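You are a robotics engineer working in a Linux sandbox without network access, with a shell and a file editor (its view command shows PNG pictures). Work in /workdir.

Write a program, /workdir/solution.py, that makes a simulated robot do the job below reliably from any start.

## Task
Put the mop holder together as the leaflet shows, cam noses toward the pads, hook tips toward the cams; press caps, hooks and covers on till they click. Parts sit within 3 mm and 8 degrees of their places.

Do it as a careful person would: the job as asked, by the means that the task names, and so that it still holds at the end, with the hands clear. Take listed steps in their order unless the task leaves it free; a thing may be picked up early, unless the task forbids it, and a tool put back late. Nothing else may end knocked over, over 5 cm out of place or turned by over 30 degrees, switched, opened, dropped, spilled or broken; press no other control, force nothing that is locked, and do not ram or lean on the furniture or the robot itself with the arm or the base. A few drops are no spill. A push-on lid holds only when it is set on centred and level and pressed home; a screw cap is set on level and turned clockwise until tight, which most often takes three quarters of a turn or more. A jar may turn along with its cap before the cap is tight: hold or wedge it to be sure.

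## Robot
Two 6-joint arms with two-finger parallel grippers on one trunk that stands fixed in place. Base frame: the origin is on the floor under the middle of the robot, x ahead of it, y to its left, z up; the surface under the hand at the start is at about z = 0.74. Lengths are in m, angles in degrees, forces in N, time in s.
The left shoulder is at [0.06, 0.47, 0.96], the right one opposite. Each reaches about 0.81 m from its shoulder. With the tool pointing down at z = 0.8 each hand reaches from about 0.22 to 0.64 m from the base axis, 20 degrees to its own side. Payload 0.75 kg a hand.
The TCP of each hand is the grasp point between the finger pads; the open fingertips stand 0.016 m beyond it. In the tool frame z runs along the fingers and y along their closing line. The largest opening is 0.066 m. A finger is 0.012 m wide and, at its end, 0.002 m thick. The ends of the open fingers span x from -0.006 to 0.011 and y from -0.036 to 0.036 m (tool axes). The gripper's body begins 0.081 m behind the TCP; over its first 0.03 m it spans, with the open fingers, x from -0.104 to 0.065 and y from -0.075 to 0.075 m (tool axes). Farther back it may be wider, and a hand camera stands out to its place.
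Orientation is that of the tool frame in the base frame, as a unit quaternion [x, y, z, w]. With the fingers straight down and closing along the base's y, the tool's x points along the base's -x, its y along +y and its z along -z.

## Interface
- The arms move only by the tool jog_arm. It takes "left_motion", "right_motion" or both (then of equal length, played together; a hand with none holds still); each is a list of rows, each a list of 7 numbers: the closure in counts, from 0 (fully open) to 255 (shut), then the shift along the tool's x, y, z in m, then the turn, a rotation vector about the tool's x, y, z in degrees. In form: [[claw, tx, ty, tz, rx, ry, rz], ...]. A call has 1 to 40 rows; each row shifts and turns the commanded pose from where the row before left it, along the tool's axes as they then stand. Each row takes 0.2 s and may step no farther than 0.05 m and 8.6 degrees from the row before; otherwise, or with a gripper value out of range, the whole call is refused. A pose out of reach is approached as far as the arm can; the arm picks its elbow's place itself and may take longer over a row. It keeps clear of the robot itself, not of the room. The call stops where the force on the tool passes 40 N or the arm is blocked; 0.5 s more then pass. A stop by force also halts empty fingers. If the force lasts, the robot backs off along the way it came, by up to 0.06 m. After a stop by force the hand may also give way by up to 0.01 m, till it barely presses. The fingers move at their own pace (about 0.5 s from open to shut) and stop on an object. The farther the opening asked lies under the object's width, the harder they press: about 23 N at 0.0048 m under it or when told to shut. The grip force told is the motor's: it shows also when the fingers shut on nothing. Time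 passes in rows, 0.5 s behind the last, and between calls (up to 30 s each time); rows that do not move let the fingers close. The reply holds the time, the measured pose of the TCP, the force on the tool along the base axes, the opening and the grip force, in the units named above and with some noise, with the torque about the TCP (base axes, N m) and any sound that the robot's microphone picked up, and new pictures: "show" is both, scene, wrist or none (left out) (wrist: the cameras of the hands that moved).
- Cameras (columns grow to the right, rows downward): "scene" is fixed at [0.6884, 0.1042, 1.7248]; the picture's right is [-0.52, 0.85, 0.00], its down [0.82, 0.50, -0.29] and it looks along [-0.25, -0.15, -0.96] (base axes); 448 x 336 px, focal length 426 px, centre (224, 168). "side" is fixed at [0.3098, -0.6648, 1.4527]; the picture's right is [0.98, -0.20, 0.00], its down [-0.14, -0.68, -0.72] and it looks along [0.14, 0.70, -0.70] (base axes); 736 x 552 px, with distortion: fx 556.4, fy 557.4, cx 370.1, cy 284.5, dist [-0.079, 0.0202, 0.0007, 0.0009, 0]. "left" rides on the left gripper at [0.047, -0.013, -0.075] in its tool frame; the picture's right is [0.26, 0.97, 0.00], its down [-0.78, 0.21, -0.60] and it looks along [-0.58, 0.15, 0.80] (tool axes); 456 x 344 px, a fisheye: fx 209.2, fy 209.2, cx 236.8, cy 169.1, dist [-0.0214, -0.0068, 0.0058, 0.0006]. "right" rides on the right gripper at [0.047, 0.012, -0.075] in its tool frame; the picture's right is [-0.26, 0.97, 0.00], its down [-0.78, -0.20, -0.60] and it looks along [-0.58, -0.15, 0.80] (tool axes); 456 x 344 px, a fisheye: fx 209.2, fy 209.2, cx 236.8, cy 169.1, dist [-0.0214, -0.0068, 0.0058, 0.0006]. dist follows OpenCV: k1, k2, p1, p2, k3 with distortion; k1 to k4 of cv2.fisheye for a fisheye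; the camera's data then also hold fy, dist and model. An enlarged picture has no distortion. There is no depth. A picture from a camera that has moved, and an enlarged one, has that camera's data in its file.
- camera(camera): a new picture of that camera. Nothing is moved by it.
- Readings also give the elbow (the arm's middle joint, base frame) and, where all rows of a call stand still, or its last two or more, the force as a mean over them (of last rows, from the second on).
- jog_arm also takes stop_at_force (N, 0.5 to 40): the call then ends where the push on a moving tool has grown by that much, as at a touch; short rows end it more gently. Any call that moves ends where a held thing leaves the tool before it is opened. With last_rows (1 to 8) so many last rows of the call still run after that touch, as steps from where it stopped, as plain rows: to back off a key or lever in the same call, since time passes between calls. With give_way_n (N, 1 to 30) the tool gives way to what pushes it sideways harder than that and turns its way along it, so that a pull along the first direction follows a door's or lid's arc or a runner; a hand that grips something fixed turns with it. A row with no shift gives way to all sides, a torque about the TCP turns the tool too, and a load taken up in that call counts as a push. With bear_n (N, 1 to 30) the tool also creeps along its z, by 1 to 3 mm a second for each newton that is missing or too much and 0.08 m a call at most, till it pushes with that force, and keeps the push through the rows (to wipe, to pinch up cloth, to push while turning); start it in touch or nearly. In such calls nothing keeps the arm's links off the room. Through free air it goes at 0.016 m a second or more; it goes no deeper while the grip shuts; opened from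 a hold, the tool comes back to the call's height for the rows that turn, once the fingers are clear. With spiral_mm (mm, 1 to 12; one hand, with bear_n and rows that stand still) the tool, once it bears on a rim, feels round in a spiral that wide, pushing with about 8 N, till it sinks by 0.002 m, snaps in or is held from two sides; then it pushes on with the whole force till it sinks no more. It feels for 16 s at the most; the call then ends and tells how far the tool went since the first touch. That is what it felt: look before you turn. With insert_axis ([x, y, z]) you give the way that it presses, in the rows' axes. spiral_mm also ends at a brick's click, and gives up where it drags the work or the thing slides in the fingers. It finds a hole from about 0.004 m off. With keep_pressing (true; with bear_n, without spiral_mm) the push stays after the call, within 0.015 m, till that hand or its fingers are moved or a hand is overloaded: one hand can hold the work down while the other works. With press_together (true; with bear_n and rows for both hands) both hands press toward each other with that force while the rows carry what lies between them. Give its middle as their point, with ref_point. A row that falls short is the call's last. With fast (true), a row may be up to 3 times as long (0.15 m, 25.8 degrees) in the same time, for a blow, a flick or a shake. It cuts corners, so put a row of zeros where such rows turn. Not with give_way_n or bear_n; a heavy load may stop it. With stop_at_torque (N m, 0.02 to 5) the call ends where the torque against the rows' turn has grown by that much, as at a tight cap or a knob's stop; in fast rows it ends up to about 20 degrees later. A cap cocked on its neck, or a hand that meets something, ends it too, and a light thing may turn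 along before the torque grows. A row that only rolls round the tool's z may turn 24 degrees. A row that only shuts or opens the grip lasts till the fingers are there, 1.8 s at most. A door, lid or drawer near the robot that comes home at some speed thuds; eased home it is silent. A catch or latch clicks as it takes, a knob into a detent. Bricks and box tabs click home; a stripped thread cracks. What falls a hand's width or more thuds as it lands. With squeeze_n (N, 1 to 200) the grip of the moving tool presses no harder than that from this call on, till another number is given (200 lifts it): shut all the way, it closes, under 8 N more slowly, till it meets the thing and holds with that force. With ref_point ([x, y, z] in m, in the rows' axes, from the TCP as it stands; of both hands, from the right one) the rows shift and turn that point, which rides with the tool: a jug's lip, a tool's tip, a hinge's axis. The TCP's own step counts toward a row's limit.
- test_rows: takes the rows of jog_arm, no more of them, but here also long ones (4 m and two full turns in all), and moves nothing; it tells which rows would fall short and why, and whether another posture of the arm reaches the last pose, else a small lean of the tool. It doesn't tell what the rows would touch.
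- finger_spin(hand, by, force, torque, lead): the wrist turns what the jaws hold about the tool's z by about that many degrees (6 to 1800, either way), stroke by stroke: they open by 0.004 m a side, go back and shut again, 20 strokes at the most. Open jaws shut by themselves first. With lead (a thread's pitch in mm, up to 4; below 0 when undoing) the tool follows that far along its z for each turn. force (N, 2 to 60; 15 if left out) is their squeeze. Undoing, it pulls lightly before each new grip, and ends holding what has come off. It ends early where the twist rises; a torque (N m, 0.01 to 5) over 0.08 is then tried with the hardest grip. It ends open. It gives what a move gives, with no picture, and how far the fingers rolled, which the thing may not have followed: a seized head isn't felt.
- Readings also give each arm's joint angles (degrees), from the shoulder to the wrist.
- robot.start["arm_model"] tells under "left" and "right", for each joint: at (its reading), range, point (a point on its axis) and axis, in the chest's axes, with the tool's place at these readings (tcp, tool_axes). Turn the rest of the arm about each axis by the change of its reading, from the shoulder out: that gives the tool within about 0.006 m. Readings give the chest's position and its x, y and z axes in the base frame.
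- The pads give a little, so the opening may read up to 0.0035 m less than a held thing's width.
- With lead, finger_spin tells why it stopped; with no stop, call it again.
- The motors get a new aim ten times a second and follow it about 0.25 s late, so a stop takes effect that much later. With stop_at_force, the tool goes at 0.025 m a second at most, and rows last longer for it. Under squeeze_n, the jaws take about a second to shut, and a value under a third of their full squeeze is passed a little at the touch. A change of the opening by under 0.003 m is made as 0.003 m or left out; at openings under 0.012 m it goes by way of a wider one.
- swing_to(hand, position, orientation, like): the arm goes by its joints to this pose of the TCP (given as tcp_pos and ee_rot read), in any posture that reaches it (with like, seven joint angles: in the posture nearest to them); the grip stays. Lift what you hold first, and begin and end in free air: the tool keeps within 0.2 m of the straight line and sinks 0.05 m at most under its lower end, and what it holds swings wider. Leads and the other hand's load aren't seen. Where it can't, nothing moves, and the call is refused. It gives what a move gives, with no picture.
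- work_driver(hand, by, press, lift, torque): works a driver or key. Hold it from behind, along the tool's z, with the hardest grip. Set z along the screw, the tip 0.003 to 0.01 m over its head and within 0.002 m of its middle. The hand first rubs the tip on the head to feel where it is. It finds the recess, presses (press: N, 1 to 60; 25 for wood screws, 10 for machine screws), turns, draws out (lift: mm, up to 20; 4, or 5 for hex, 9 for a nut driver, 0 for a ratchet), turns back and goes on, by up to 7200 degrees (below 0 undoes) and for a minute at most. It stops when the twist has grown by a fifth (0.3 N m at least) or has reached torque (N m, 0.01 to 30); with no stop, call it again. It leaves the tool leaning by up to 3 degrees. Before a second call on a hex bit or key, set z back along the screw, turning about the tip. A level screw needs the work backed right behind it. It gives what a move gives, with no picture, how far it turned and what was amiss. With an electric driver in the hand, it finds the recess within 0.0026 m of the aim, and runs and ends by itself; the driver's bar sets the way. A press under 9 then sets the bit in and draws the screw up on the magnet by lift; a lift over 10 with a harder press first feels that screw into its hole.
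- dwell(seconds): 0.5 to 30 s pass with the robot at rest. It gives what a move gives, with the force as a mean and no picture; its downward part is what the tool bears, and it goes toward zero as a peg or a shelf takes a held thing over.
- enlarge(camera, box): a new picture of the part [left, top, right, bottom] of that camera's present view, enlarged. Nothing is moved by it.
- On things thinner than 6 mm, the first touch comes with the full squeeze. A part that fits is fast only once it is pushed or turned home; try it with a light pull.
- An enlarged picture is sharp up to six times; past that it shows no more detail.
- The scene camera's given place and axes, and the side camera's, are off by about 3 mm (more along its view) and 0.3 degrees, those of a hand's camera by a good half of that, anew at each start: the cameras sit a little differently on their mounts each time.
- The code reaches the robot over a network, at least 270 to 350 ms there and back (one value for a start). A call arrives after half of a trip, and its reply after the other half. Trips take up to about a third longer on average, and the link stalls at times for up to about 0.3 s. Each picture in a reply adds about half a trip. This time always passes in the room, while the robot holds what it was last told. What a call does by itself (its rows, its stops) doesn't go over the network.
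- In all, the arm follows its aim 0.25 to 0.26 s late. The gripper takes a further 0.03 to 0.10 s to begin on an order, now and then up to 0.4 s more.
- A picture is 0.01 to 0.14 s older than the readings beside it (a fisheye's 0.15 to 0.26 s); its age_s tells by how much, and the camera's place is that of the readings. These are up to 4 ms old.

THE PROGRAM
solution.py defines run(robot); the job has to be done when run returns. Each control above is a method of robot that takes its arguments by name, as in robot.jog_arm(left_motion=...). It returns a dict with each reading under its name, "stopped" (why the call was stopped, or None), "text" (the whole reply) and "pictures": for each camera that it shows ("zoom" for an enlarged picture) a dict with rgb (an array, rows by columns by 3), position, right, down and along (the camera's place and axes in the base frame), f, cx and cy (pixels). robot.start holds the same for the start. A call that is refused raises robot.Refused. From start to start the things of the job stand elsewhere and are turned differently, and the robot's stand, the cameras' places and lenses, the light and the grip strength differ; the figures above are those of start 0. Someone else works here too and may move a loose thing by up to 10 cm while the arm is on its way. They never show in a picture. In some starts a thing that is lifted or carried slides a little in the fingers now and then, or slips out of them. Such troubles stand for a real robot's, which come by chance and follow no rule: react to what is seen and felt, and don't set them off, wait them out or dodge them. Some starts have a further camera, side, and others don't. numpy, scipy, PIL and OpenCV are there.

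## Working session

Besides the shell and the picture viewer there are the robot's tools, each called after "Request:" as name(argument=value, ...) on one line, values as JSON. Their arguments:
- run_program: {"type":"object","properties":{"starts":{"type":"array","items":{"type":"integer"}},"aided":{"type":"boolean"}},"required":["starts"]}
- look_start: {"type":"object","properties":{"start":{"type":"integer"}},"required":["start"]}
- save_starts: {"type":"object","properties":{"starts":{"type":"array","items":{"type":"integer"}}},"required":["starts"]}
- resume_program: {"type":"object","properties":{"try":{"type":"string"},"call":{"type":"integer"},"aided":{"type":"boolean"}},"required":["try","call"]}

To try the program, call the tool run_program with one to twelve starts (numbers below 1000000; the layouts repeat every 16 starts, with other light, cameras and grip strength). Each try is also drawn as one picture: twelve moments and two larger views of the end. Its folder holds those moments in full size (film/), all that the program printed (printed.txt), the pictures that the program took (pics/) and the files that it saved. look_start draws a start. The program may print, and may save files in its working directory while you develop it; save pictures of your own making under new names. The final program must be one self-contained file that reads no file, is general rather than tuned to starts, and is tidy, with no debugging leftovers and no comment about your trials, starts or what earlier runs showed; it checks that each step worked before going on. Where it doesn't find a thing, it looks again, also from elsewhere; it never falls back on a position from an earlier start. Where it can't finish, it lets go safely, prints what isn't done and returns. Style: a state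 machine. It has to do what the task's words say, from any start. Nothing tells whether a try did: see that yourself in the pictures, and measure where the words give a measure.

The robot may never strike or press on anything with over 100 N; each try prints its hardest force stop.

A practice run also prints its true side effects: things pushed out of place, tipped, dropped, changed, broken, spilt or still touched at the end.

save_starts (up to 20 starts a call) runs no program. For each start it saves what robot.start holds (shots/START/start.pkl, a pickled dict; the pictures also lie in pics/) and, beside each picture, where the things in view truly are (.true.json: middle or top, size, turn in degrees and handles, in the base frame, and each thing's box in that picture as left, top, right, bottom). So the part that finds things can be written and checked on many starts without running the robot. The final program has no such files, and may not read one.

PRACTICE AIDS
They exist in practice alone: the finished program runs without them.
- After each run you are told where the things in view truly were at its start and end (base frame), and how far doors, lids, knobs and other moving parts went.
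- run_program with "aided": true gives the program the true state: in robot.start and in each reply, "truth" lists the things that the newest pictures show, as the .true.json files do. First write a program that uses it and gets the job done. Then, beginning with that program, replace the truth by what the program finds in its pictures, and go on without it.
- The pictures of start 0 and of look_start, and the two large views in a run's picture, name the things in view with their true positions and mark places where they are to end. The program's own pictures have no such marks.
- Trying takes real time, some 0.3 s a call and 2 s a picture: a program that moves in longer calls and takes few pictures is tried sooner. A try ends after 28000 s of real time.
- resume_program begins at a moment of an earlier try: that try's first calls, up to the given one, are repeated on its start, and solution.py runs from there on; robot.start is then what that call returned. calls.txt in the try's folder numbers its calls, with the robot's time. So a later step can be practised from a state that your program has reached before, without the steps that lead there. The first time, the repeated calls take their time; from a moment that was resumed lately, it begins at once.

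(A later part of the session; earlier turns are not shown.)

View /tmp/a.png

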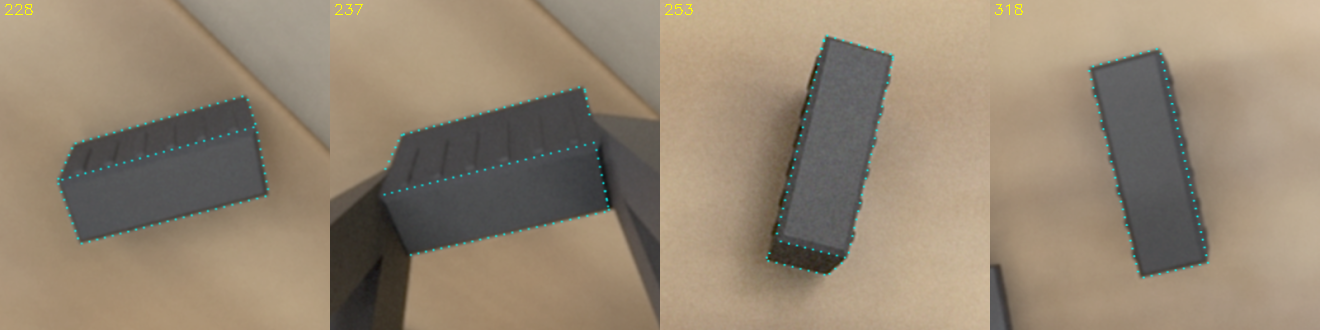

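```bash
cd /workdir/dev && wc -l s[0-9]*_*.py && cat build.sh && cat s10_geometry.py s20_things.py
```

```text
  171 s10_geometry.py
  176 s20_things.py
  207 s30_view.py
  101 s40_kinematics.py
  222 s50_planning.py
  200 s60_arm.py
  284 s70_seeing.py
  463 s80_job.py
 1824 total
cd /workdir/dev; cat s[0-9]*_*.py $1 rec.py > ../solution.py; python3 -m py_compile ../solution.py; python3 -m pyflakes ../solution.py 2>/dev/null
import contextlib
import functools
import itertools
from dataclasses import dataclass, field

import cv2
import numpy as np
from scipy.spatial.transform import Rotation

MM = 0.001
DEG = np.pi / 180
UP = np.array([0.0, 0.0, 1.0])


# ---------------------------------------------------------------------------
# Poses: 4 x 4 matrices. A twist is a shift followed by a rotation vector.
# ---------------------------------------------------------------------------

def rot(axis, degrees):
    """Rotation matrix about x, y or z; a stack of them for an array of angles."""
    angle = np.asarray(degrees, float) * DEG
    i = "xyz".index(axis)
    j, k = (i + 1) % 3, (i + 2) % 3
    R = np.zeros(angle.shape + (3, 3))
    R[..., i, i] = 1
    R[..., j, j] = R[..., k, k] = np.cos(angle)
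    R[..., k, j] = np.sin(angle)
    R[..., j, k] = -np.sin(angle)
    return R


def pose(R=np.eye(3), p=(0, 0, 0)):
    p = np.asarray(p, float)
    T = np.zeros(np.broadcast_shapes(R.shape[:-2], p.shape[:-1]) + (4, 4))
    T[..., :3, :3], T[..., :3, 3], T[..., 3, 3] = R, p, 1
    return T


def inv(T):
    return np.linalg.inv(T)


def apply(T, points):
    return np.asarray(points) @ T[:3, :3].T + T[:3, 3]


def shifted(T, shift):
    return pose(p=shift) @ T


def unit(v):
    return v / np.maximum(np.linalg.norm(v, axis=-1, keepdims=True), 1e-12)


def from_twist(twist):
    return pose(Rotation.from_rotvec(twist[3:]).as_matrix(), twist[:3])


def to_twist(T):
    return np.concatenate([T[..., :3, 3], Rotation.from_matrix(T[..., :3, :3]).as_rotvec()], -1)


def angle_between(a, b):
    return np.arccos(np.clip(np.sum(unit(a) * unit(b), -1), -1, 1)) / DEG


def spread(mm, degrees):
    """Covariance of a twist, from the standard deviations of its shift and its turn."""
    return np.diag(np.r_[np.ones(3) * mm * MM, np.ones(3) * degrees * DEG] ** 2)


def adjoint(T):
    """Carries a twist from the frame T into the frame in which T is given."""
    A = np.zeros((6, 6))
    A[:3, :3] = A[3:, 3:] = T[:3, :3]
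    A[:3, 3:] = np.cross(T[:3, 3], T[:3, :3].T).T
    return A


# ---------------------------------------------------------------------------
# Shapes: unions of convex solids, for ray casting, edge fitting and clearances
# ---------------------------------------------------------------------------

def rectangle(width, depth, z, x=0.0, y=0.0):
    corners = ((1, 1), (-1, 1), (-1, -1), (1, -1))
    return np.array([(x + i * width / 2, y + j * depth / 2, z) for i, j in corners]) * MM


def circle(diameter, z, x=0.0, y=0.0, angles=np.arange(0, 360, 15)):
    r = diameter / 2
    return np.array([(x + r * np.cos(a), y + r * np.sin(a), z) for a in angles * DEG]) * MM


class Solid:
    """A convex solid lofted through rising rings of points, less an optional convex hole."""

    def __init__(self, colour, *rings, hole=None):
        self.colour, self.hole = np.array(colour, float), hole
        low, high = np.array(rings[:-1]), np.array(rings[1:])
        self.rings = rings = np.array(rings)
        self.points = rings.reshape(-1, 3)
        self.centre = self.points.mean(0)
        self.radius = np.linalg.norm(self.points - self.centre, axis=1).max()
        walls = unit(np.cross(np.roll(low, -1, 1) - low, high - low))
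        lid = np.tile(UP, (1, rings.shape[1], 1))
        self.normals = np.vstack([walls.reshape(-1, 3), -UP, UP])
        self.offsets = np.r_[np.sum(walls * low, -1).ravel(), -rings[0, 0, 2], rings[-1, 0, 2]]
        around = (rings, np.roll(rings, -1, 1), np.vstack([-lid, walls]), np.vstack([walls, lid]))
        upward = (low, high, np.roll(walls, 1, 1), walls)
        # Each edge: its two ends and the normals of its two faces.
        self.edges = np.vstack([np.stack(e, 2).reshape(-1, 4, 3) for e in (around, upward)])
        if hole:
            self.edges = np.vstack([self.edges, hole.edges])

    def span(self, origin, rays):
        """Where rays enter and leave the solid, and through which faces."""
        slope = rays @ self.normals.T
        slope[np.abs(slope) < 1e-12] = 1e-12
        reach = (self.offsets - self.normals @ origin) / slope
        enter, leave = np.where(slope < 0, reach, -np.inf), np.where(slope > 0, reach, np.inf)
        return enter.max(1), leave.min(1), enter.argmax(1), leave.argmin(1)

    def hit(self, origin, rays):
        """Distance to the surface along each ray, the normal there, and whether it is in the hole."""
        near, far, face, _ = self.span(origin, rays)
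        normal, sunk = self.normals[face], np.zeros(len(rays), bool)
        if self.hole:
            hole_near, hole_far, _, hole_face = self.hole.span(origin, rays)
            sunk = (hole_near < near + 1e-7) & (near < hole_far)
            near = np.where(sunk, hole_far, near)
            normal[sunk] = -self.hole.normals[hole_face[sunk]]
        return np.where((near < far - 1e-7) & (near > 0), near, np.inf), normal, sunk


def block(colour, width, depth, bottom, top, x=0.0, y=0.0, hole=None):
    rings = rectangle(width, depth, bottom, x, y), rectangle(width, depth, top, x, y)
    return Solid(colour, *rings, hole=hole)


def rod(colour, profile, x=0.0, y=0.0):
    return Solid(colour, *[circle(diameter, z, x, y) for diameter, z in profile])


class Shape:
    def __init__(self, *solids):
        self.solids = solids
        self.points = np.vstack([s.points for s in solids])
        self.edges = np.vstack([s.edges for s in solids])
        self.centre = (self.points.min(0) + self.points.max(0)) / 2
        self.radius = np.linalg.norm(self.points - self.centre, axis=1).max()


def cast(bodies, origin, rays):
    """Casts unit rays at (shape, pose) pairs: distance, shaded colour and number of the body hit."""
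    depth = np.full(len(rays), np.inf)
    colour = np.full((len(rays), 3), np.nan)
    owner = np.full(len(rays), -1)
    for number, (shape, T) in enumerate(bodies):
        start, local = apply(inv(T), origin), rays @ T[:3, :3]
        for solid in shape.solids:
            offset = solid.centre - start
            close = np.flatnonzero(offset @ offset - (local @ offset) ** 2 < solid.radius ** 2)
            if not len(close):
                continue
            distance, normal, sunk = solid.hit(start, local[close])
            first = distance < depth[close]
            light = (0.62 + 0.38 * np.clip(normal @ T[2, :3], -0.3, 1)) * np.where(sunk, 0.72, 1)
            hits = close[first]
            depth[hits], owner[hits] = distance[first], number
            colour[hits] = light[first, None] * solid.colour
    return depth, colour, owner


# ---------------------------------------------------------------------------
# The things of the job, in millimetres. The rail's frame lies on the board under
# the rail's middle: x runs from each pin to its pad, y from the hooks to the pins.
# ---------------------------------------------------------------------------

GREY, WOOD, BEIGE, BLACK = (150, 153, 157), (168, 137, 100), (160, 150, 130), (40, 40, 40)
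ORANGE, GREEN, RED, BLUE = (215, 105, 25), (55, 138, 62), (190, 76, 72), (70, 118, 178)

BOARD_LEVEL = 0.749
BOARD_LOW, BOARD_HIGH = np.array([-420, -205]) * MM, np.array([420, 145]) * MM
PINS = [(x, 16) for x in (-120, -20, 80)]
POCKETS = [(x, 14) for x in (-67, 33, 133)]
SOCKETS = [(x, -30) for x in (-120, -20, 80)]
BOSSES = [(-167, 0), (167, 0)]
STAND_HOLES = [(x, -100) for x in (180, 240, 300)]


def make_rail():
    solids = [block(GREY, 379.6, 89.6, 0.4, 7.9)]
    for at in PINS:
        solids.append(rod(GREY, [(9.9, 7.9), (9.9, 31.2), (9.2, 32.6)], *at))
        solids.append(rod(GREY, [(5.6, 32.6), (5.6, 38.8), (3.1, 41.1)], *at))
    for at in POCKETS:
        hole = block(GREY, 13.2, 37.2, 8, 17.7, *at)
        solids.append(block(GREY, 18.6, 42.7, 7.9, 17.7, *at, hole=hole))
    for at in SOCKETS:
        hole = block(GREY, 9, 9, 8, 15.8, *at)
        solids.append(block(GREY, 15.7, 15.7, 7.9, 15.8, *at, hole=hole))
        solids.append(block((66, 67, 69), 9.2, 9.2, 7.9, 8.1, *at))
    for x, y in BOSSES:
        sizes = (15.8, 47.9, 7.9), (15.8, 47.9, 14.2), (13.1, 45.1, 17.3)
        solids.append(Solid(GREY, *[rectangle(*size, x, y) for size in sizes]))
        solids += [rod((70, 70, 70), [(6, 17), (6, 17.35)], x, screw) for screw in (-13, 13)]
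    return Shape(*solids)


def make_bench():
    """The hooks' stand, the brackets round the rail, the board and the table."""
    solids = [block(WOOD, 160, 28, 0, 14, *STAND_HOLES[1])]
    for i, j in itertools.product((-1, 1), repeat=2):
        solids.append(block(BLACK, 29, 8, 0, 6, i * 184.5, j * 50))
        solids.append(block(BLACK, 8, 29, 0, 6, i * 195, j * 39.5))
    board, table = block(WOOD, 840, 350, -9, 0, 0, -30), block(BEIGE, 2000, 540, -30, -9, 0, 26)
    return Shape(*solids, board, table)


def make_cam():
    def ring(z):
        return np.vstack([circle(15.7, z, 17, 0, np.linspace(-69.3, 69.3, 11)),
                          circle(27.7, z, 0, 0, np.linspace(69.3, 290.7, 17))])
    bore = rod(ORANGE, [(10.9, 0.3), (10.9, 23.7)])
    return Shape(Solid(ORANGE, ring(0.3), ring(23.7), hole=bore))


def make_pad():
    sizes = (9, 32.7, 0.3), (12, 35.8, 3.4), (12, 35.8, 27.7)
    return Shape(Solid(BLACK, *[rectangle(*size) for size in sizes]))


def make_cap():
    rings = [circle(*size) for size in ((20.9, 0.2), (20.9, 11.6), (11, 13.3), (1, 14))]
    return Shape(Solid(GREEN, *rings, hole=rod(GREEN, [(6.6, 0.2), (6.6, 9)])))


def make_hook():
    peg = Solid(BLUE, rectangle(5, 5, 0), rectangle(7.8, 7.8, 3), rectangle(7.8, 7.8, 11))
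    return Shape(peg, block(BLUE, 11.5, 11.7, 11, 13), block(BLUE, 11.3, 7.8, 13, 54.2),
                 block(BLUE, 11.4, 19.6, 54.2, 60.7, 0, 5.9))


def make_cover():
    return Shape(block(RED, 24.5, 57, 0.1, 14.9, hole=block(RED, 17, 49, 0.1, 11)))


RAIL, BENCH = make_rail(), make_bench()


def finger_shape(gap):
    """The tapering ends of both fingers, in the tool's frame."""
    half = gap / MM / 2
    return Shape(*[Solid(BLACK, rectangle(35.8, 18.1, -30, -1.6, s * (half + 13.65)),
                         rectangle(10.1, 1.5, 16, 2, s * (half + 0.75))) for s in (-1, 1)])


def palm_shape(gap):
    """The rest of the hand but for its camera: knuckles, slide, wrist and the housing at its back."""
    knuckle = (42, -81, -6), (56, -45, -3), (56, -37, -3), (40, -29, -2)
    solids = [Solid(BLACK, *[rectangle(width, 22, z, x, s * (gap / MM / 2 + 16))
                             for width, z, x in knuckle]) for s in (-1, 1)]
    housing = (22, -138, -76), (58, -113, -89), (8, -91, -103)
    solids.append(Solid(BLACK, *[rectangle(width, 44, z, x) for width, z, x in housing]))
    return Shape(*solids, block(BLACK, 70, 150, -113, -81, -6), block(BLACK, 66, 56, -225, -113, -3),
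                 block(BLACK, 40, 30, -135, -113, -52))


def camera_shape(side):
    y = 14.5 if side == "right" else -14.5
    return Shape(Solid(BLACK, rectangle(6, 18, -71.5, 54, y), rectangle(24, 22, -83, 53, y),
                       rectangle(8, 18, -95, 52, y)))


PINCH = np.array([2, 0, 14]) * MM   # where the fingertips bear on a thing, in the tool's frame
TIPS = np.array([2, 0, 16]) * MM    # the end of the shut fingers


@dataclass
class Grip:
    """A way to pinch a part; at heading 0 the fingers close along its y."""
    heading: float
    point: tuple
    width: float
    cost: float = 0.0
    tilts: tuple = (0, 180)   # least and greatest lean of the tool from the part's axis


@dataclass(eq=False)
class Kind:
    name: str
    shape: Shape
    places: list        # of its seats on the rail
    level: float        # of its foot when it is seated
    entry: float        # how far above that it first meets the rail
    guided: float       # and from where on its seat surely guides it
    turns: tuple        # turns about its axis that leave it the same
    rests: list         # how it can lie on a flat top
    grips: list
    clicks: bool
    push: float         # the hardest push, in N, to give it while it is between the fingers
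    grasps: np.ndarray = field(init=False)   # tool poses in the part's frame
    widths: np.ndarray = field(init=False)
    costs: np.ndarray = field(init=False)

    def __post_init__(self):
        found = []
        for grip, flip, tilt in itertools.product(self.grips, (0, 180), range(-175, 181, 5)):
            if grip.tilts[0] <= abs(tilt) <= grip.tilts[1]:
                R = rot("z", grip.heading + flip) @ rot("y", 180 - tilt)
                found.append((pose(R, np.array(grip.point) * MM - R @ PINCH), grip.width * MM, grip.cost))
        self.grasps, self.widths, self.costs = (np.array(column) for column in zip(*found))

    def lying(self, R, centre, level):
        """Its pose when it is turned by R, has its centre over this point and stands on this level."""
        turned = self.shape.points @ R.T
        return pose(R, [*(centre[:2] - (R @ self.shape.centre)[:2]), level - turned[:, 2].min()])


UPRIGHT, UPSIDE_DOWN = np.eye(3), rot("x", 180)

CAM = Kind("cam", make_cam(), PINS, 8, 33, 19, (0,), [UPRIGHT, rot("x", 90) @ rot("z", -20.7)],
           [Grip(heading, (0, 0, 12), 28, abs(heading) / 30) for heading in (-16, -8, 0, 8, 16)]
           + [Grip(90, (5.5, 0, 12), 39, 2.0)], clicks=False, push=4)
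PAD = Kind("pad", make_pad(), POCKETS, 8, 10, 3.5, (0, 180),
           [UPRIGHT, rot("y", 90), rot("x", 90), UPSIDE_DOWN],
           [Grip(0, (0, 0, 17.5), 36)]
           + [Grip(90, (0, y, z), 12, 0.5 + abs(y) / 12 + (z - 17.5) / 4)
              for y, z in ((0, 17.5), (-8, 18.5), (8, 18.5), (-11.5, 21), (11.5, 21))],
           clicks=False, push=4)
CAP = Kind("cap", make_cap(), PINS, 32.6, 8.5, 3.5, tuple(range(0, 360, 15)),
           [UPRIGHT, rot("x", 90), UPSIDE_DOWN],
           [Grip(heading, (0, 0, z), 21, cost)
            for heading in range(0, 180, 15) for z, cost in ((5.5, 0.0), (7, 0.4))],
           clicks=True, push=19)
HOOK = Kind("hook", make_hook(), SOCKETS, 5, 11, 4.5, (0,),
            [rot("y", 90), rot("y", -90), rot("x", 92.3), rot("x", -76.7)],
            [Grip(90, (0, 0, z), 12, abs(z - 34) / 20) for z in (26, 34, 44)]
            + [Grip(0, (0, 0, 28), 8, 1.5, tilts=(45, 135))], clicks=True, push=29)
COVER = Kind("cover", make_cover(), BOSSES, 8, 9.4, 3.5, (0, 180),
             [UPRIGHT, rot("y", 90), UPSIDE_DOWN],
             [Grip(90, (0, y, z), 25, abs(y) / 12 + (z - 6) / 6)
              for y in (-16, -8, 0, 8, 16) for z in (6, 8.5)]
             + [Grip(0, (0, 0, 7.5), 58, 1.0)], clicks=True, push=9)

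KINDS = (CAM, PAD, CAP, HOOK, COVER)
LEAFLET_STEPS = ((CAM, PAD), (CAP,), (HOOK, COVER))
```

```bash
cd /workdir/dev && cat s50_planning.py s60_arm.py
```

```text
# ---------------------------------------------------------------------------
# Clearances, and planning who takes a part how
# ---------------------------------------------------------------------------

MAX_GAP = 0.066


def gaps_round(width):
    """Openings of the fingers round a part, from the narrowest that will do to the one preferred."""
    return np.minimum(width + np.array([5, 9, 14]) * MM, MAX_GAP)


@functools.lru_cache(maxsize=200)
def surface_points(shape, spacing):
    """Points spread over a shape, about this far apart."""
    points = []
    for solid in shape.solids:
        bottom, top = (0 * ring + ring.mean(0) for ring in solid.rings[[0, -1]])
        for low, high in zip([bottom, *solid.rings], [*solid.rings, top]):
            for ring in np.linspace(low, high, 2 + int(np.abs(high - low).max() / spacing)):
                for a, b in zip(ring, np.roll(ring, -1, 0)):
                    count = 1 + int(np.linalg.norm(b - a) / spacing)
                    points.append(np.linspace(a, b, count, endpoint=False))
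    return np.vstack(points)


@functools.lru_cache(maxsize=None)
def hand_points(side, gap_mm):
    """Points on the fingers' ends, and on the rest of the hand."""
    gap = gap_mm * MM
    rest = np.vstack([surface_points(palm_shape(gap), 16 * MM), camera_shape(side).points])
    return surface_points(finger_shape(gap), 6 * MM), rest[rest[:, 2] > -0.15]


class Terrain:
    """Heights of all that stands on the table, on a millimetre grid in the rail's frame."""

    CORNER, SIZE = np.array([-760, -480]), np.array([1520, 860])
    WIDENINGS = (1, 4, 14)
    SURROUNDINGS = Shape(block(BLACK, 130, 520, -9, 45, -495, 15), block(BLACK, 200, 520, -9, 150, -660, 15),
                         block(BLACK, 300, 520, -9, 65, 610, 15))
    PLATFORM = Shape(block(BLACK, 600, 1400, 800, 835, -110, 0))

    def __init__(self, rail, bodies):
        self.to_rail = inv(rail)
        fixed = [(RAIL, rail), (BENCH, rail), (self.SURROUNDINGS, rail), (self.PLATFORM, np.eye(4))]
        outlines = [apply(self.to_rail @ T, solid.points)
                    for shape, T in fixed + bodies for solid in shape.solids]
        behind = (np.arange(self.SIZE[1]) + self.CORNER[1]) * MM - BOARD_HIGH[1]
        self.heights = {}
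        for widening in self.WIDENINGS:
            grid = np.full(self.SIZE[::-1], -9 * MM, np.float32)
            for points in sorted(outlines, key=lambda p: p[:, 2].max()):
                hull = cv2.convexHull(np.rint(points[:, :2] / MM - self.CORNER).astype(np.int32))
                top = float(points[:, 2].max())
                cv2.fillConvexPoly(grid, hull, top)
                cv2.polylines(grid, [hull], True, top, 2 * widening)
            leaflet = 1.75 * (behind + (widening - 12) * MM) - 9 * MM
            self.heights[widening] = np.maximum(grid, leaflet[:, None].astype(np.float32))

    def headroom(self, T, points, widening):
        """For each pose, the least height of the points over the terrain, its things widened so."""
        local = (self.to_rail @ T).astype(np.float32)
        at = local[..., :3, :3] @ points.T.astype(np.float32) + local[..., :3, 3:]
        x, y = (np.clip(at[..., i, :] / MM - self.CORNER[i] + 0.5, 0, self.SIZE[i] - 1).astype(int)
                for i in (0, 1))
        return (at[..., 2, :] - self.heights[widening][y, x]).min(-1)

    def hand_room(self, side, T, gap, roomy=False):
        """How far the hand could sink before it comes too close to something."""
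        tips, rest = hand_points(side, int(round(gap / MM)))
        near, far = (4, 14) if roomy else (1, 4)
        return np.minimum(self.headroom(T, tips, near) - (2.0 if roomy else 0.8) * MM,
                          self.headroom(T, rest, far) - (12 if roomy else 4) * MM)

    def openings(self, side, T, width):
        """For each hand pose, how many of the ever wider openings round a part have room."""
        return np.cumprod([self.hand_room(side, T, gap) >= 0 for gap in gaps_round(width)], 0).sum(0)

    def widest_gap(self, side, T, width):
        return gaps_round(width)[max(self.openings(side, T, width) - 1, 0)]

    def crowding(self, side, T, widths, letting_go):
        """Cost of hand poses round a part for lack of room; infinite where the hand would touch something."""
        cost = np.zeros(len(T))
        by_openings = np.array([np.inf, 0.4, 0.1, 0] if letting_go else [np.inf, 6, 2, 0])
        for width in np.unique(widths):
            same, gap = widths == width, gaps_round(width)[0 if letting_go else -1]
            cost[same] = by_openings[self.openings(side, T[same], width)]
            cost[same] += 1.5 * (self.hand_room(side, T[same], gap, roomy=True) < 0)
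        return cost

    def free_spots(self, radius, near, count):
        """Middles of bare patches of the board, those nearest to a point first."""
        bare = (np.abs(self.heights[1]) < 0.5 * MM).astype(np.uint8)
        room = cv2.distanceTransform(bare, cv2.DIST_L2, 5)[::10, ::10] * MM
        rows, columns = np.nonzero(room > radius)
        local = (np.column_stack([columns, rows]) * 10 + self.CORNER) * MM
        spots = apply(inv(self.to_rail), np.column_stack([local, np.zeros(len(local))]))
        merit = np.linalg.norm(spots[:, :2] - near[:2], axis=1) - 3 * np.minimum(room[rows, columns], 0.06)
        chosen = []
        for spot in spots[np.argsort(merit)]:
            if len(chosen) < count and all(np.linalg.norm(spot - other) > 0.045 for other in chosen):
                chosen.append(spot)
        return chosen


@dataclass
class Plan:
    """The next move of a part: this arm takes it with this grasp, to its seat or to a stopover."""
    arm: object
    grasp: np.ndarray
    width: float
    goal: np.ndarray
    final: bool
    cost: float


class Planner:
    """Finds the cheapest chain of moves that brings a part to a seat.

    Where no one grasp of one arm will do, the part is set down on the board in between,
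    which hands it to the other arm or turns it over.
    """

    MOVE_COST, SEAT_WEIGHT, MOST_MOVES = 5.0, 2.0, 4

    def __init__(self, arms, terrain, kind, seat):
        self.arms, self.terrain, self.kind = arms, terrain, kind
        self.seats = seat @ pose(rot("z", kind.turns))
        between = np.mean([arm.chain.shoulder for arm in arms], 0) + (0.32, 0, 0)
        spots = terrain.free_spots(kind.shape.radius + 12 * MM, between, 4)
        self.stopovers = np.array([kind.lying(rot("z", yaw) @ rest, spot, spot[2]) for spot in spots
                                   for rest in kind.rests for yaw in range(0, 360, 20)]).reshape(-1, 4, 4)

    def hand_cost(self, arm, hands):
        """The postures' cost, and more for hand poses like those that have failed."""
        cost = posture_cost(arm.calibration, hands)
        for failed in arm.failures:
            near = np.linalg.norm(hands[:, :3, 3] - failed[:3, 3], axis=1) < 15 * MM
            cost += 2.0 * (near & (np.sum(hands[:, :3, :3] * failed[:3, :3], (1, 2)) > 2.85))
        return cost

    def from_table(self, start):
        """The first move for a part that lies at start."""
        kind = self.kind
        places = np.vstack([start[None], self.seats, self.stopovers])
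        is_seat = np.r_[False, [True] * len(self.seats), [False] * len(self.stopovers)].astype(bool)
        cost = np.full((len(places), len(self.arms), len(kind.grasps)), np.inf)
        for number, place in enumerate(places):
            hands = place @ kind.grasps
            roll = np.abs(hands[:, 2, 1])
            fit = (hands[:, 2, 2] < -0.45) & (roll < (0.45 if number == 0 else 0.05))
            for a, arm in enumerate(self.arms):
                cost[number, a, fit] = self.hand_cost(arm, hands[fit]) + 6 * roll[fit]
        weight = np.where(is_seat, self.SEAT_WEIGHT, 1.0)[:, None, None]
        unchecked = set(range(len(places)))
        while True:
            total, route, (a, g) = self._cheapest(cost * weight, is_seat)
            if not np.isfinite(total):
                return None
            if not unchecked & set(route):
                return Plan(self.arms[a], kind.grasps[g], kind.widths[g], places[route[1]],
                            is_seat[route[1]], total)
            for number in unchecked & set(route):
                unchecked.remove(number)
                for arm, row in zip(self.arms, cost[number]):
                    fit = np.isfinite(row)
                    row[fit] += self.terrain.crowding(arm.side, places[number] @ kind.grasps[fit],
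                                                      kind.widths[fit], is_seat[number])

    def _cheapest(self, cost, is_seat):
        """Total cost, places passed and first (arm, grasp) of the best chain from place 0 to a seat."""
        flat = cost.reshape(len(cost), -1)
        own = np.tile(self.kind.costs, len(self.arms)) + self.MOVE_COST
        holding, origin = flat[0] + own, np.zeros(flat.shape[1], int)
        best, history = (np.inf, [0], (0, 0)), []
        for _ in range(self.MOST_MOVES):
            if holding.min() >= best[0]:
                break
            arriving = flat + holding
            history.append((origin, arriving.argmin(1)))
            arrived = arriving.min(1)
            end = np.where(is_seat, arrived, np.inf).argmin()
            if is_seat[end] and arrived[end] < best[0]:
                route = [end]
                for came_from, held_by in reversed(history):
                    hold = held_by[route[0]]
                    route.insert(0, came_from[hold])
                best = arrived[end], route, np.unravel_index(hold, cost.shape[1:])
            leaving = flat + np.where(is_seat, np.inf, arrived)[:, None]
            holding, origin = leaving.min(0) + own, leaving.argmin(0)
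        return best

    def from_hand(self, arm, grasp, width, to_seat):
        """Where a part can go as it now sits in the fingers: to its seat if it may, else to a stopover."""
        places = np.vstack([self.seats, self.stopovers])
        is_seat = np.arange(len(places)) < len(self.seats)
        hands = shifted(places @ grasp, MM * UP)
        cost = self.hand_cost(arm, hands) + np.where(is_seat, 0 if to_seat else np.inf, 20 - 5 * places[:, 2, 2])
        fit = np.isfinite(cost)
        cost[fit] += self.terrain.crowding(arm.side, hands[fit], np.full(fit.sum(), width), True)
        best = cost.argmin()
        return Plan(arm, grasp, width, places[best], is_seat[best], cost[best]) if np.isfinite(cost[best]) else None


def plan_press(arms, terrain, point):
    """The arm and hand pose with which to press the shut fingers down on a point, or None."""
    options = []
    for arm in arms:
        leans = Rotation.from_rotvec(np.arange(0, 36, 3)[:, None] * DEG * arm.chain.lean_axis(point)).as_matrix()
        R = (leans[:, None] @ rot("z", range(0, 360, 10)) @ rot("y", 180)).reshape(-1, 3, 3)
        hands = pose(R, point - R @ TIPS)
        cost = posture_cost(arm.calibration, hands) + 6 * np.abs(R[:, 2, 0]) + 2 * np.abs(R[:, 2, 1])
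        raised = shifted(hands, 5 * MM * UP)
        cost += np.where(terrain.hand_room(arm.side, raised, 0) < 0, np.inf,
                         1.5 * (terrain.hand_room(arm.side, raised, 0, roomy=True) < 0))
        options.append((cost.min(), arm, hands[cost.argmin()]))
    cost, arm, hand = min(options, key=lambda option: option[0])
    return (arm, hand) if np.isfinite(cost) else None


# ---------------------------------------------------------------------------
# Moving an arm. Its joints are springs with friction: each trails its aim by a
# dead band, which is taken up beforehand, and the readings close the loop.
# ---------------------------------------------------------------------------

STIFFNESS = np.array([43, 265, 227, 78, 37, 10.4]) * DEG   # N m for each degree of trailing
RESTING_PLAY = np.array([0, 0.6, 0, 0, 0, 0])               # where the aim equals the reading
ROW_SHIFT, ROW_TURN, MOST_ROWS = 30 * MM, 8.0 * DEG, 40


def descent(height, steps):
    """Stages (height, lean) of a fine descent. The hand rights itself as it sinks, so no joint sticks."""
    return np.outer(np.arange(steps, -1, -1), (height / steps, 0.62))


class Interrupted(Exception):
    """A move was stopped: the arm met something, or the part left the fingers."""


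class Arm:
    def __init__(self, robot, side):
        self.robot, self.side = robot, side
        start = robot.start
        self.chain = Chain(side, np.add(start["chest position"], start["arm_model"][side]["point"][1]).round(3))
        self.calibration = Calibration(self.chain)
        self._read(start)
        self.aim = self.joints.copy()
        self.play = np.zeros(6)   # how far each aim leads within its dead band, from -1 to 1
        self.claw = 0
        self.clicks = 0
        self.failures = []        # hand poses at which a grasp or an insertion went wrong
        self.lens = View(start["pictures"][side])
        self.mount = inv(self.chain.tool(self.joints)) @ self.lens.T
        self.white = np.ones(3)

    def _read(self, reply):
        def reading(name):
            return np.array(reply[f"{self.side}_{name}"], float)

        self.gap, self.force = float(reading("finger_gap")), reading("contact_force")
        joints = np.delete(reading("joint angles"), 2)
        tcp = self.chain.tool(joints)[:3, 3]
        J = (self.chain.tool(joints + np.eye(6) * 1e-3)[:, :3, 3] - tcp).T / 1e-3
        self.joints = joints + J.T @ np.linalg.solve(J @ J.T + np.eye(3) * 1e-5, reading("tcp_pos") - tcp)

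    @property
    def hand(self):
        return self.calibration.hand(self.joints)

    def bodies(self):
        return [(finger_shape(self.gap), self.hand), (palm_shape(self.gap), self.hand)]

    def jacobian(self, point):
        """Shift of a point that rides with the hand, and the hand's turn, for a degree of each joint."""
        moved = self.calibration.hand(self.joints + np.eye(6) * 1e-3) @ inv(self.hand)
        return to_twist(pose(p=-point) @ moved @ pose(p=point)).T / 1e-3

    def dead_band(self):
        wrist = self.chain.frames(self.joints)[1]
        reach = np.linalg.norm(wrist[:2, 3] - self.chain.shoulder[:2])
        return np.array([0.17, 1.6 * reach, 0.48, 0.11, 0.19, 0.17])

    def send(self, aims, shift=ROW_SHIFT):
        """Leads the motors' aim through these joint angles."""
        path, before = [self.aim], self.joints
        for aim in aims:
            step = to_twist(inv(self.chain.tool(path[-1])) @ self.chain.tool(aim))
            count = 1 + int(max(np.linalg.norm(step[:3]) / shift, np.linalg.norm(step[3:]) / ROW_TURN))
            path.extend(np.linspace(path[-1], aim, count + 1)[1:])
        tools = self.chain.tool(np.array(path))
        steps = to_twist(inv(tools[:-1]) @ tools[1:]) / np.repeat([1, DEG], 3)
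        rows = [[self.claw, *step] for step in steps.tolist()]
        self.aim = path[-1]
        for first in range(0, len(rows), MOST_ROWS):
            reply = self.robot.jog_arm(**{f"{self.side}_motion": rows[first:first + MOST_ROWS]})
            self._read(reply)
            self.clicks += any(sound in str(reply.get("heard")) for sound in ("snap", "click"))
            if reply["stopped"]:
                self.aim, self.play = self.joints.copy(), RESTING_PLAY
                raise Interrupted(reply["stopped"])
        band = self.dead_band()
        for change in np.diff(path, axis=0):
            self.play = np.clip(self.play + change / band, -1, 1)
        if len(aims) == 1:
            moved = self.joints - before
            self.play = np.where(np.abs(moved) > 0.14, np.sign(moved), self.play)

    def lead(self, offsets):
        """Aims that take the joints through these offsets from where they are."""
        aims, play, last = [], self.play, np.zeros(6)
        for offset in offsets:
            moving = np.abs(offset - last) > 0.05
            play, last = np.where(moving, np.sign(offset - last), play), np.where(moving, offset, last)
            aims.append(self.aim + last + 0.85 * self.dead_band() * (play - self.play))
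        return aims

    def joints_for(self, hands, like):
        joints = like + (self.calibration.joints(hands) - like + 180) % 360 - 180
        return np.clip(joints, JOINT_LOW - 2, JOINT_HIGH + 2)

    def follow(self, path, shift=ROW_SHIFT):
        """Goes through these joint angles in free air."""
        self.aim = self.joints + self.play * self.dead_band()
        self.send(self.lead(path - self.joints), shift)

    def line_to(self, target, shift=15 * MM):
        """Goes straight to a hand pose nearby."""
        start = self.hand
        twist = to_twist(inv(start) @ target)
        shares = np.linspace(0, 1, 2 + int(np.linalg.norm(twist[:3]) / shift))[1:]
        hands = np.array([start @ from_twist(share * twist) for share in shares])
        self.follow(self.joints_for(hands, self.joints))

    def stage_poses(self, target, point, stages):
        """Hand poses above a target, leaning about a point of the hand, for (height, lean) stages."""
        at = apply(target, point)
        leans = Rotation.from_rotvec(stages[:, 1:] * DEG * self.chain.lean_axis(at)).as_matrix()
        return pose(leans, at + stages[:, :1] * UP - leans @ at) @ target

    def poise(self, target, point, stages):
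        """Goes to the first stage of a descent, with a run-up that takes up the joints' play."""
        run_up = stages[0] + np.array([(8 * MM, 2.0), (0, 0)])
        self.follow(self.joints_for(self.stage_poses(target, point, run_up), self.joints), 15 * MM)

    def ease(self, target, point, stages):
        """Goes down through the stages, steering the point onto its line; the waist is left out of that."""
        hands = self.stage_poses(target, point, stages)
        weights = np.repeat([1 / MM, 0.1 / DEG], 3)
        for wanted, step in zip(hands, np.diff(self.joints_for(hands, self.joints), axis=0)):
            at = apply(self.hand, point)
            error = np.r_[np.clip(apply(wanted, point) - at, -5 * MM, 5 * MM), 0, 0, 0]
            trace('ease', error=error)
            J = weights[:, None] * self.jacobian(at)[:, 1:]
            self.send([self.aim + step + 0.65 * np.r_[0, np.linalg.pinv(J) @ (weights * error)]])

    def travel(self, target, terrain, load=None, clearance=22 * MM):
        """Goes to a hand pose over all that stands between. load holds points of what the hand carries."""
        start = self.hand
        shares = np.linspace(0, 1, 25)[:, None]
        between = self.joints + shares * (self.joints_for(target, np.zeros(6)) - self.joints)
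        hands = self.calibration.hand(between)
        hands[:, :3, 3] = start[:3, 3] + shares * (target[:3, 3] - start[:3, 3])
        points = np.vstack([*hand_points(self.side, int(self.gap / MM)), *([] if load is None else [load])])
        room = terrain.headroom(hands, points, terrain.WIDENINGS[-1])
        needed = hands[:, 2, 3] + np.maximum(clearance - room, 0)
        hands[:, 2, 3] = np.minimum(np.maximum.accumulate(needed), np.maximum.accumulate(needed[::-1])[::-1])
        for _ in range(3):
            padded = np.pad(hands[:, 2, 3], 1, "edge")
            hands[:, 2, 3] = np.maximum(padded[1:-1], (padded[:-2] + padded[2:]) / 2)
        if hands[0, 2, 3] > start[2, 3] + 3 * MM:
            self.line_to(hands[0])
        steps = to_twist(inv(hands[:-1]) @ hands[1:]) / np.repeat([ROW_SHIFT, ROW_TURN], 3)
        stride = int(np.clip(0.9 / np.linalg.norm(steps, axis=1).mean(), 1, 4))
        self.follow(self.joints_for(hands, between)[stride::stride])
        self.line_to(target)
        self.calibration.loosen(tool=spread(0.6, 0.2))

    def push_down(self, point, way, most_force):
        """Sinks a point of the hand by so much, then presses it ever harder till something clicks.

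        It leaves off where the hand is held up early or slides on too far. Returns the way that is left.
        """
        joints, aim, play, hand, clicks = self.joints, self.aim, self.play, self.hand, self.clicks
        yielding = self.jacobian(apply(hand, point))[:3].T @ -UP / DEG / STIFFNESS

        def bear(target, force):
            offset = self.joints_for(target, joints) - joints + force * yielding
            leaning = np.clip(play + offset / 0.1, -1, 1)
            self.send([aim + offset + 0.85 * self.dead_band() * (leaning - play)], 6 * MM)

        def sunk():
            return (apply(hand, point) - apply(self.hand, point))[2]

        stages = [(depth, 0) for depth in np.linspace(0, way, 2 + int(abs(way) / (8 * MM)))[1:-1]]
        with contextlib.suppress(Interrupted):
            for depth, force in stages + [(way, force) for force in range(4, most_force + 1, 5)]:
                bear(shifted(hand, -depth * UP), force)
                trace('push', newtons=force, height=way - sunk(), force=self.force)
                if self.clicks > clicks or not depth - 5 * MM < sunk() < way + 3.5 * MM:
                    break
            bear(self.hand, 0)
        return way - sunk()

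    def set_gap(self, gap):
        self.claw = int(round(255 * np.clip(1 - gap / MAX_GAP, 0, 1)))
        self.send([self.aim])

    def look(self, point=None, half=100):
        """A picture from the hand's camera: all of it, or so many pixels round a point, enlarged."""
        camera = self.hand @ self.mount
        if point is None:
            picture = self.robot.camera(camera=self.side)["pictures"][self.side]
        else:
            box = self.lens.box(self.lens.pixels(apply(inv(camera), point)), half)
            picture = self.robot.enlarge(camera=self.side, box=box)["pictures"]["zoom"]
        view = View(picture, self.white)
        view.T = camera
        return view
```

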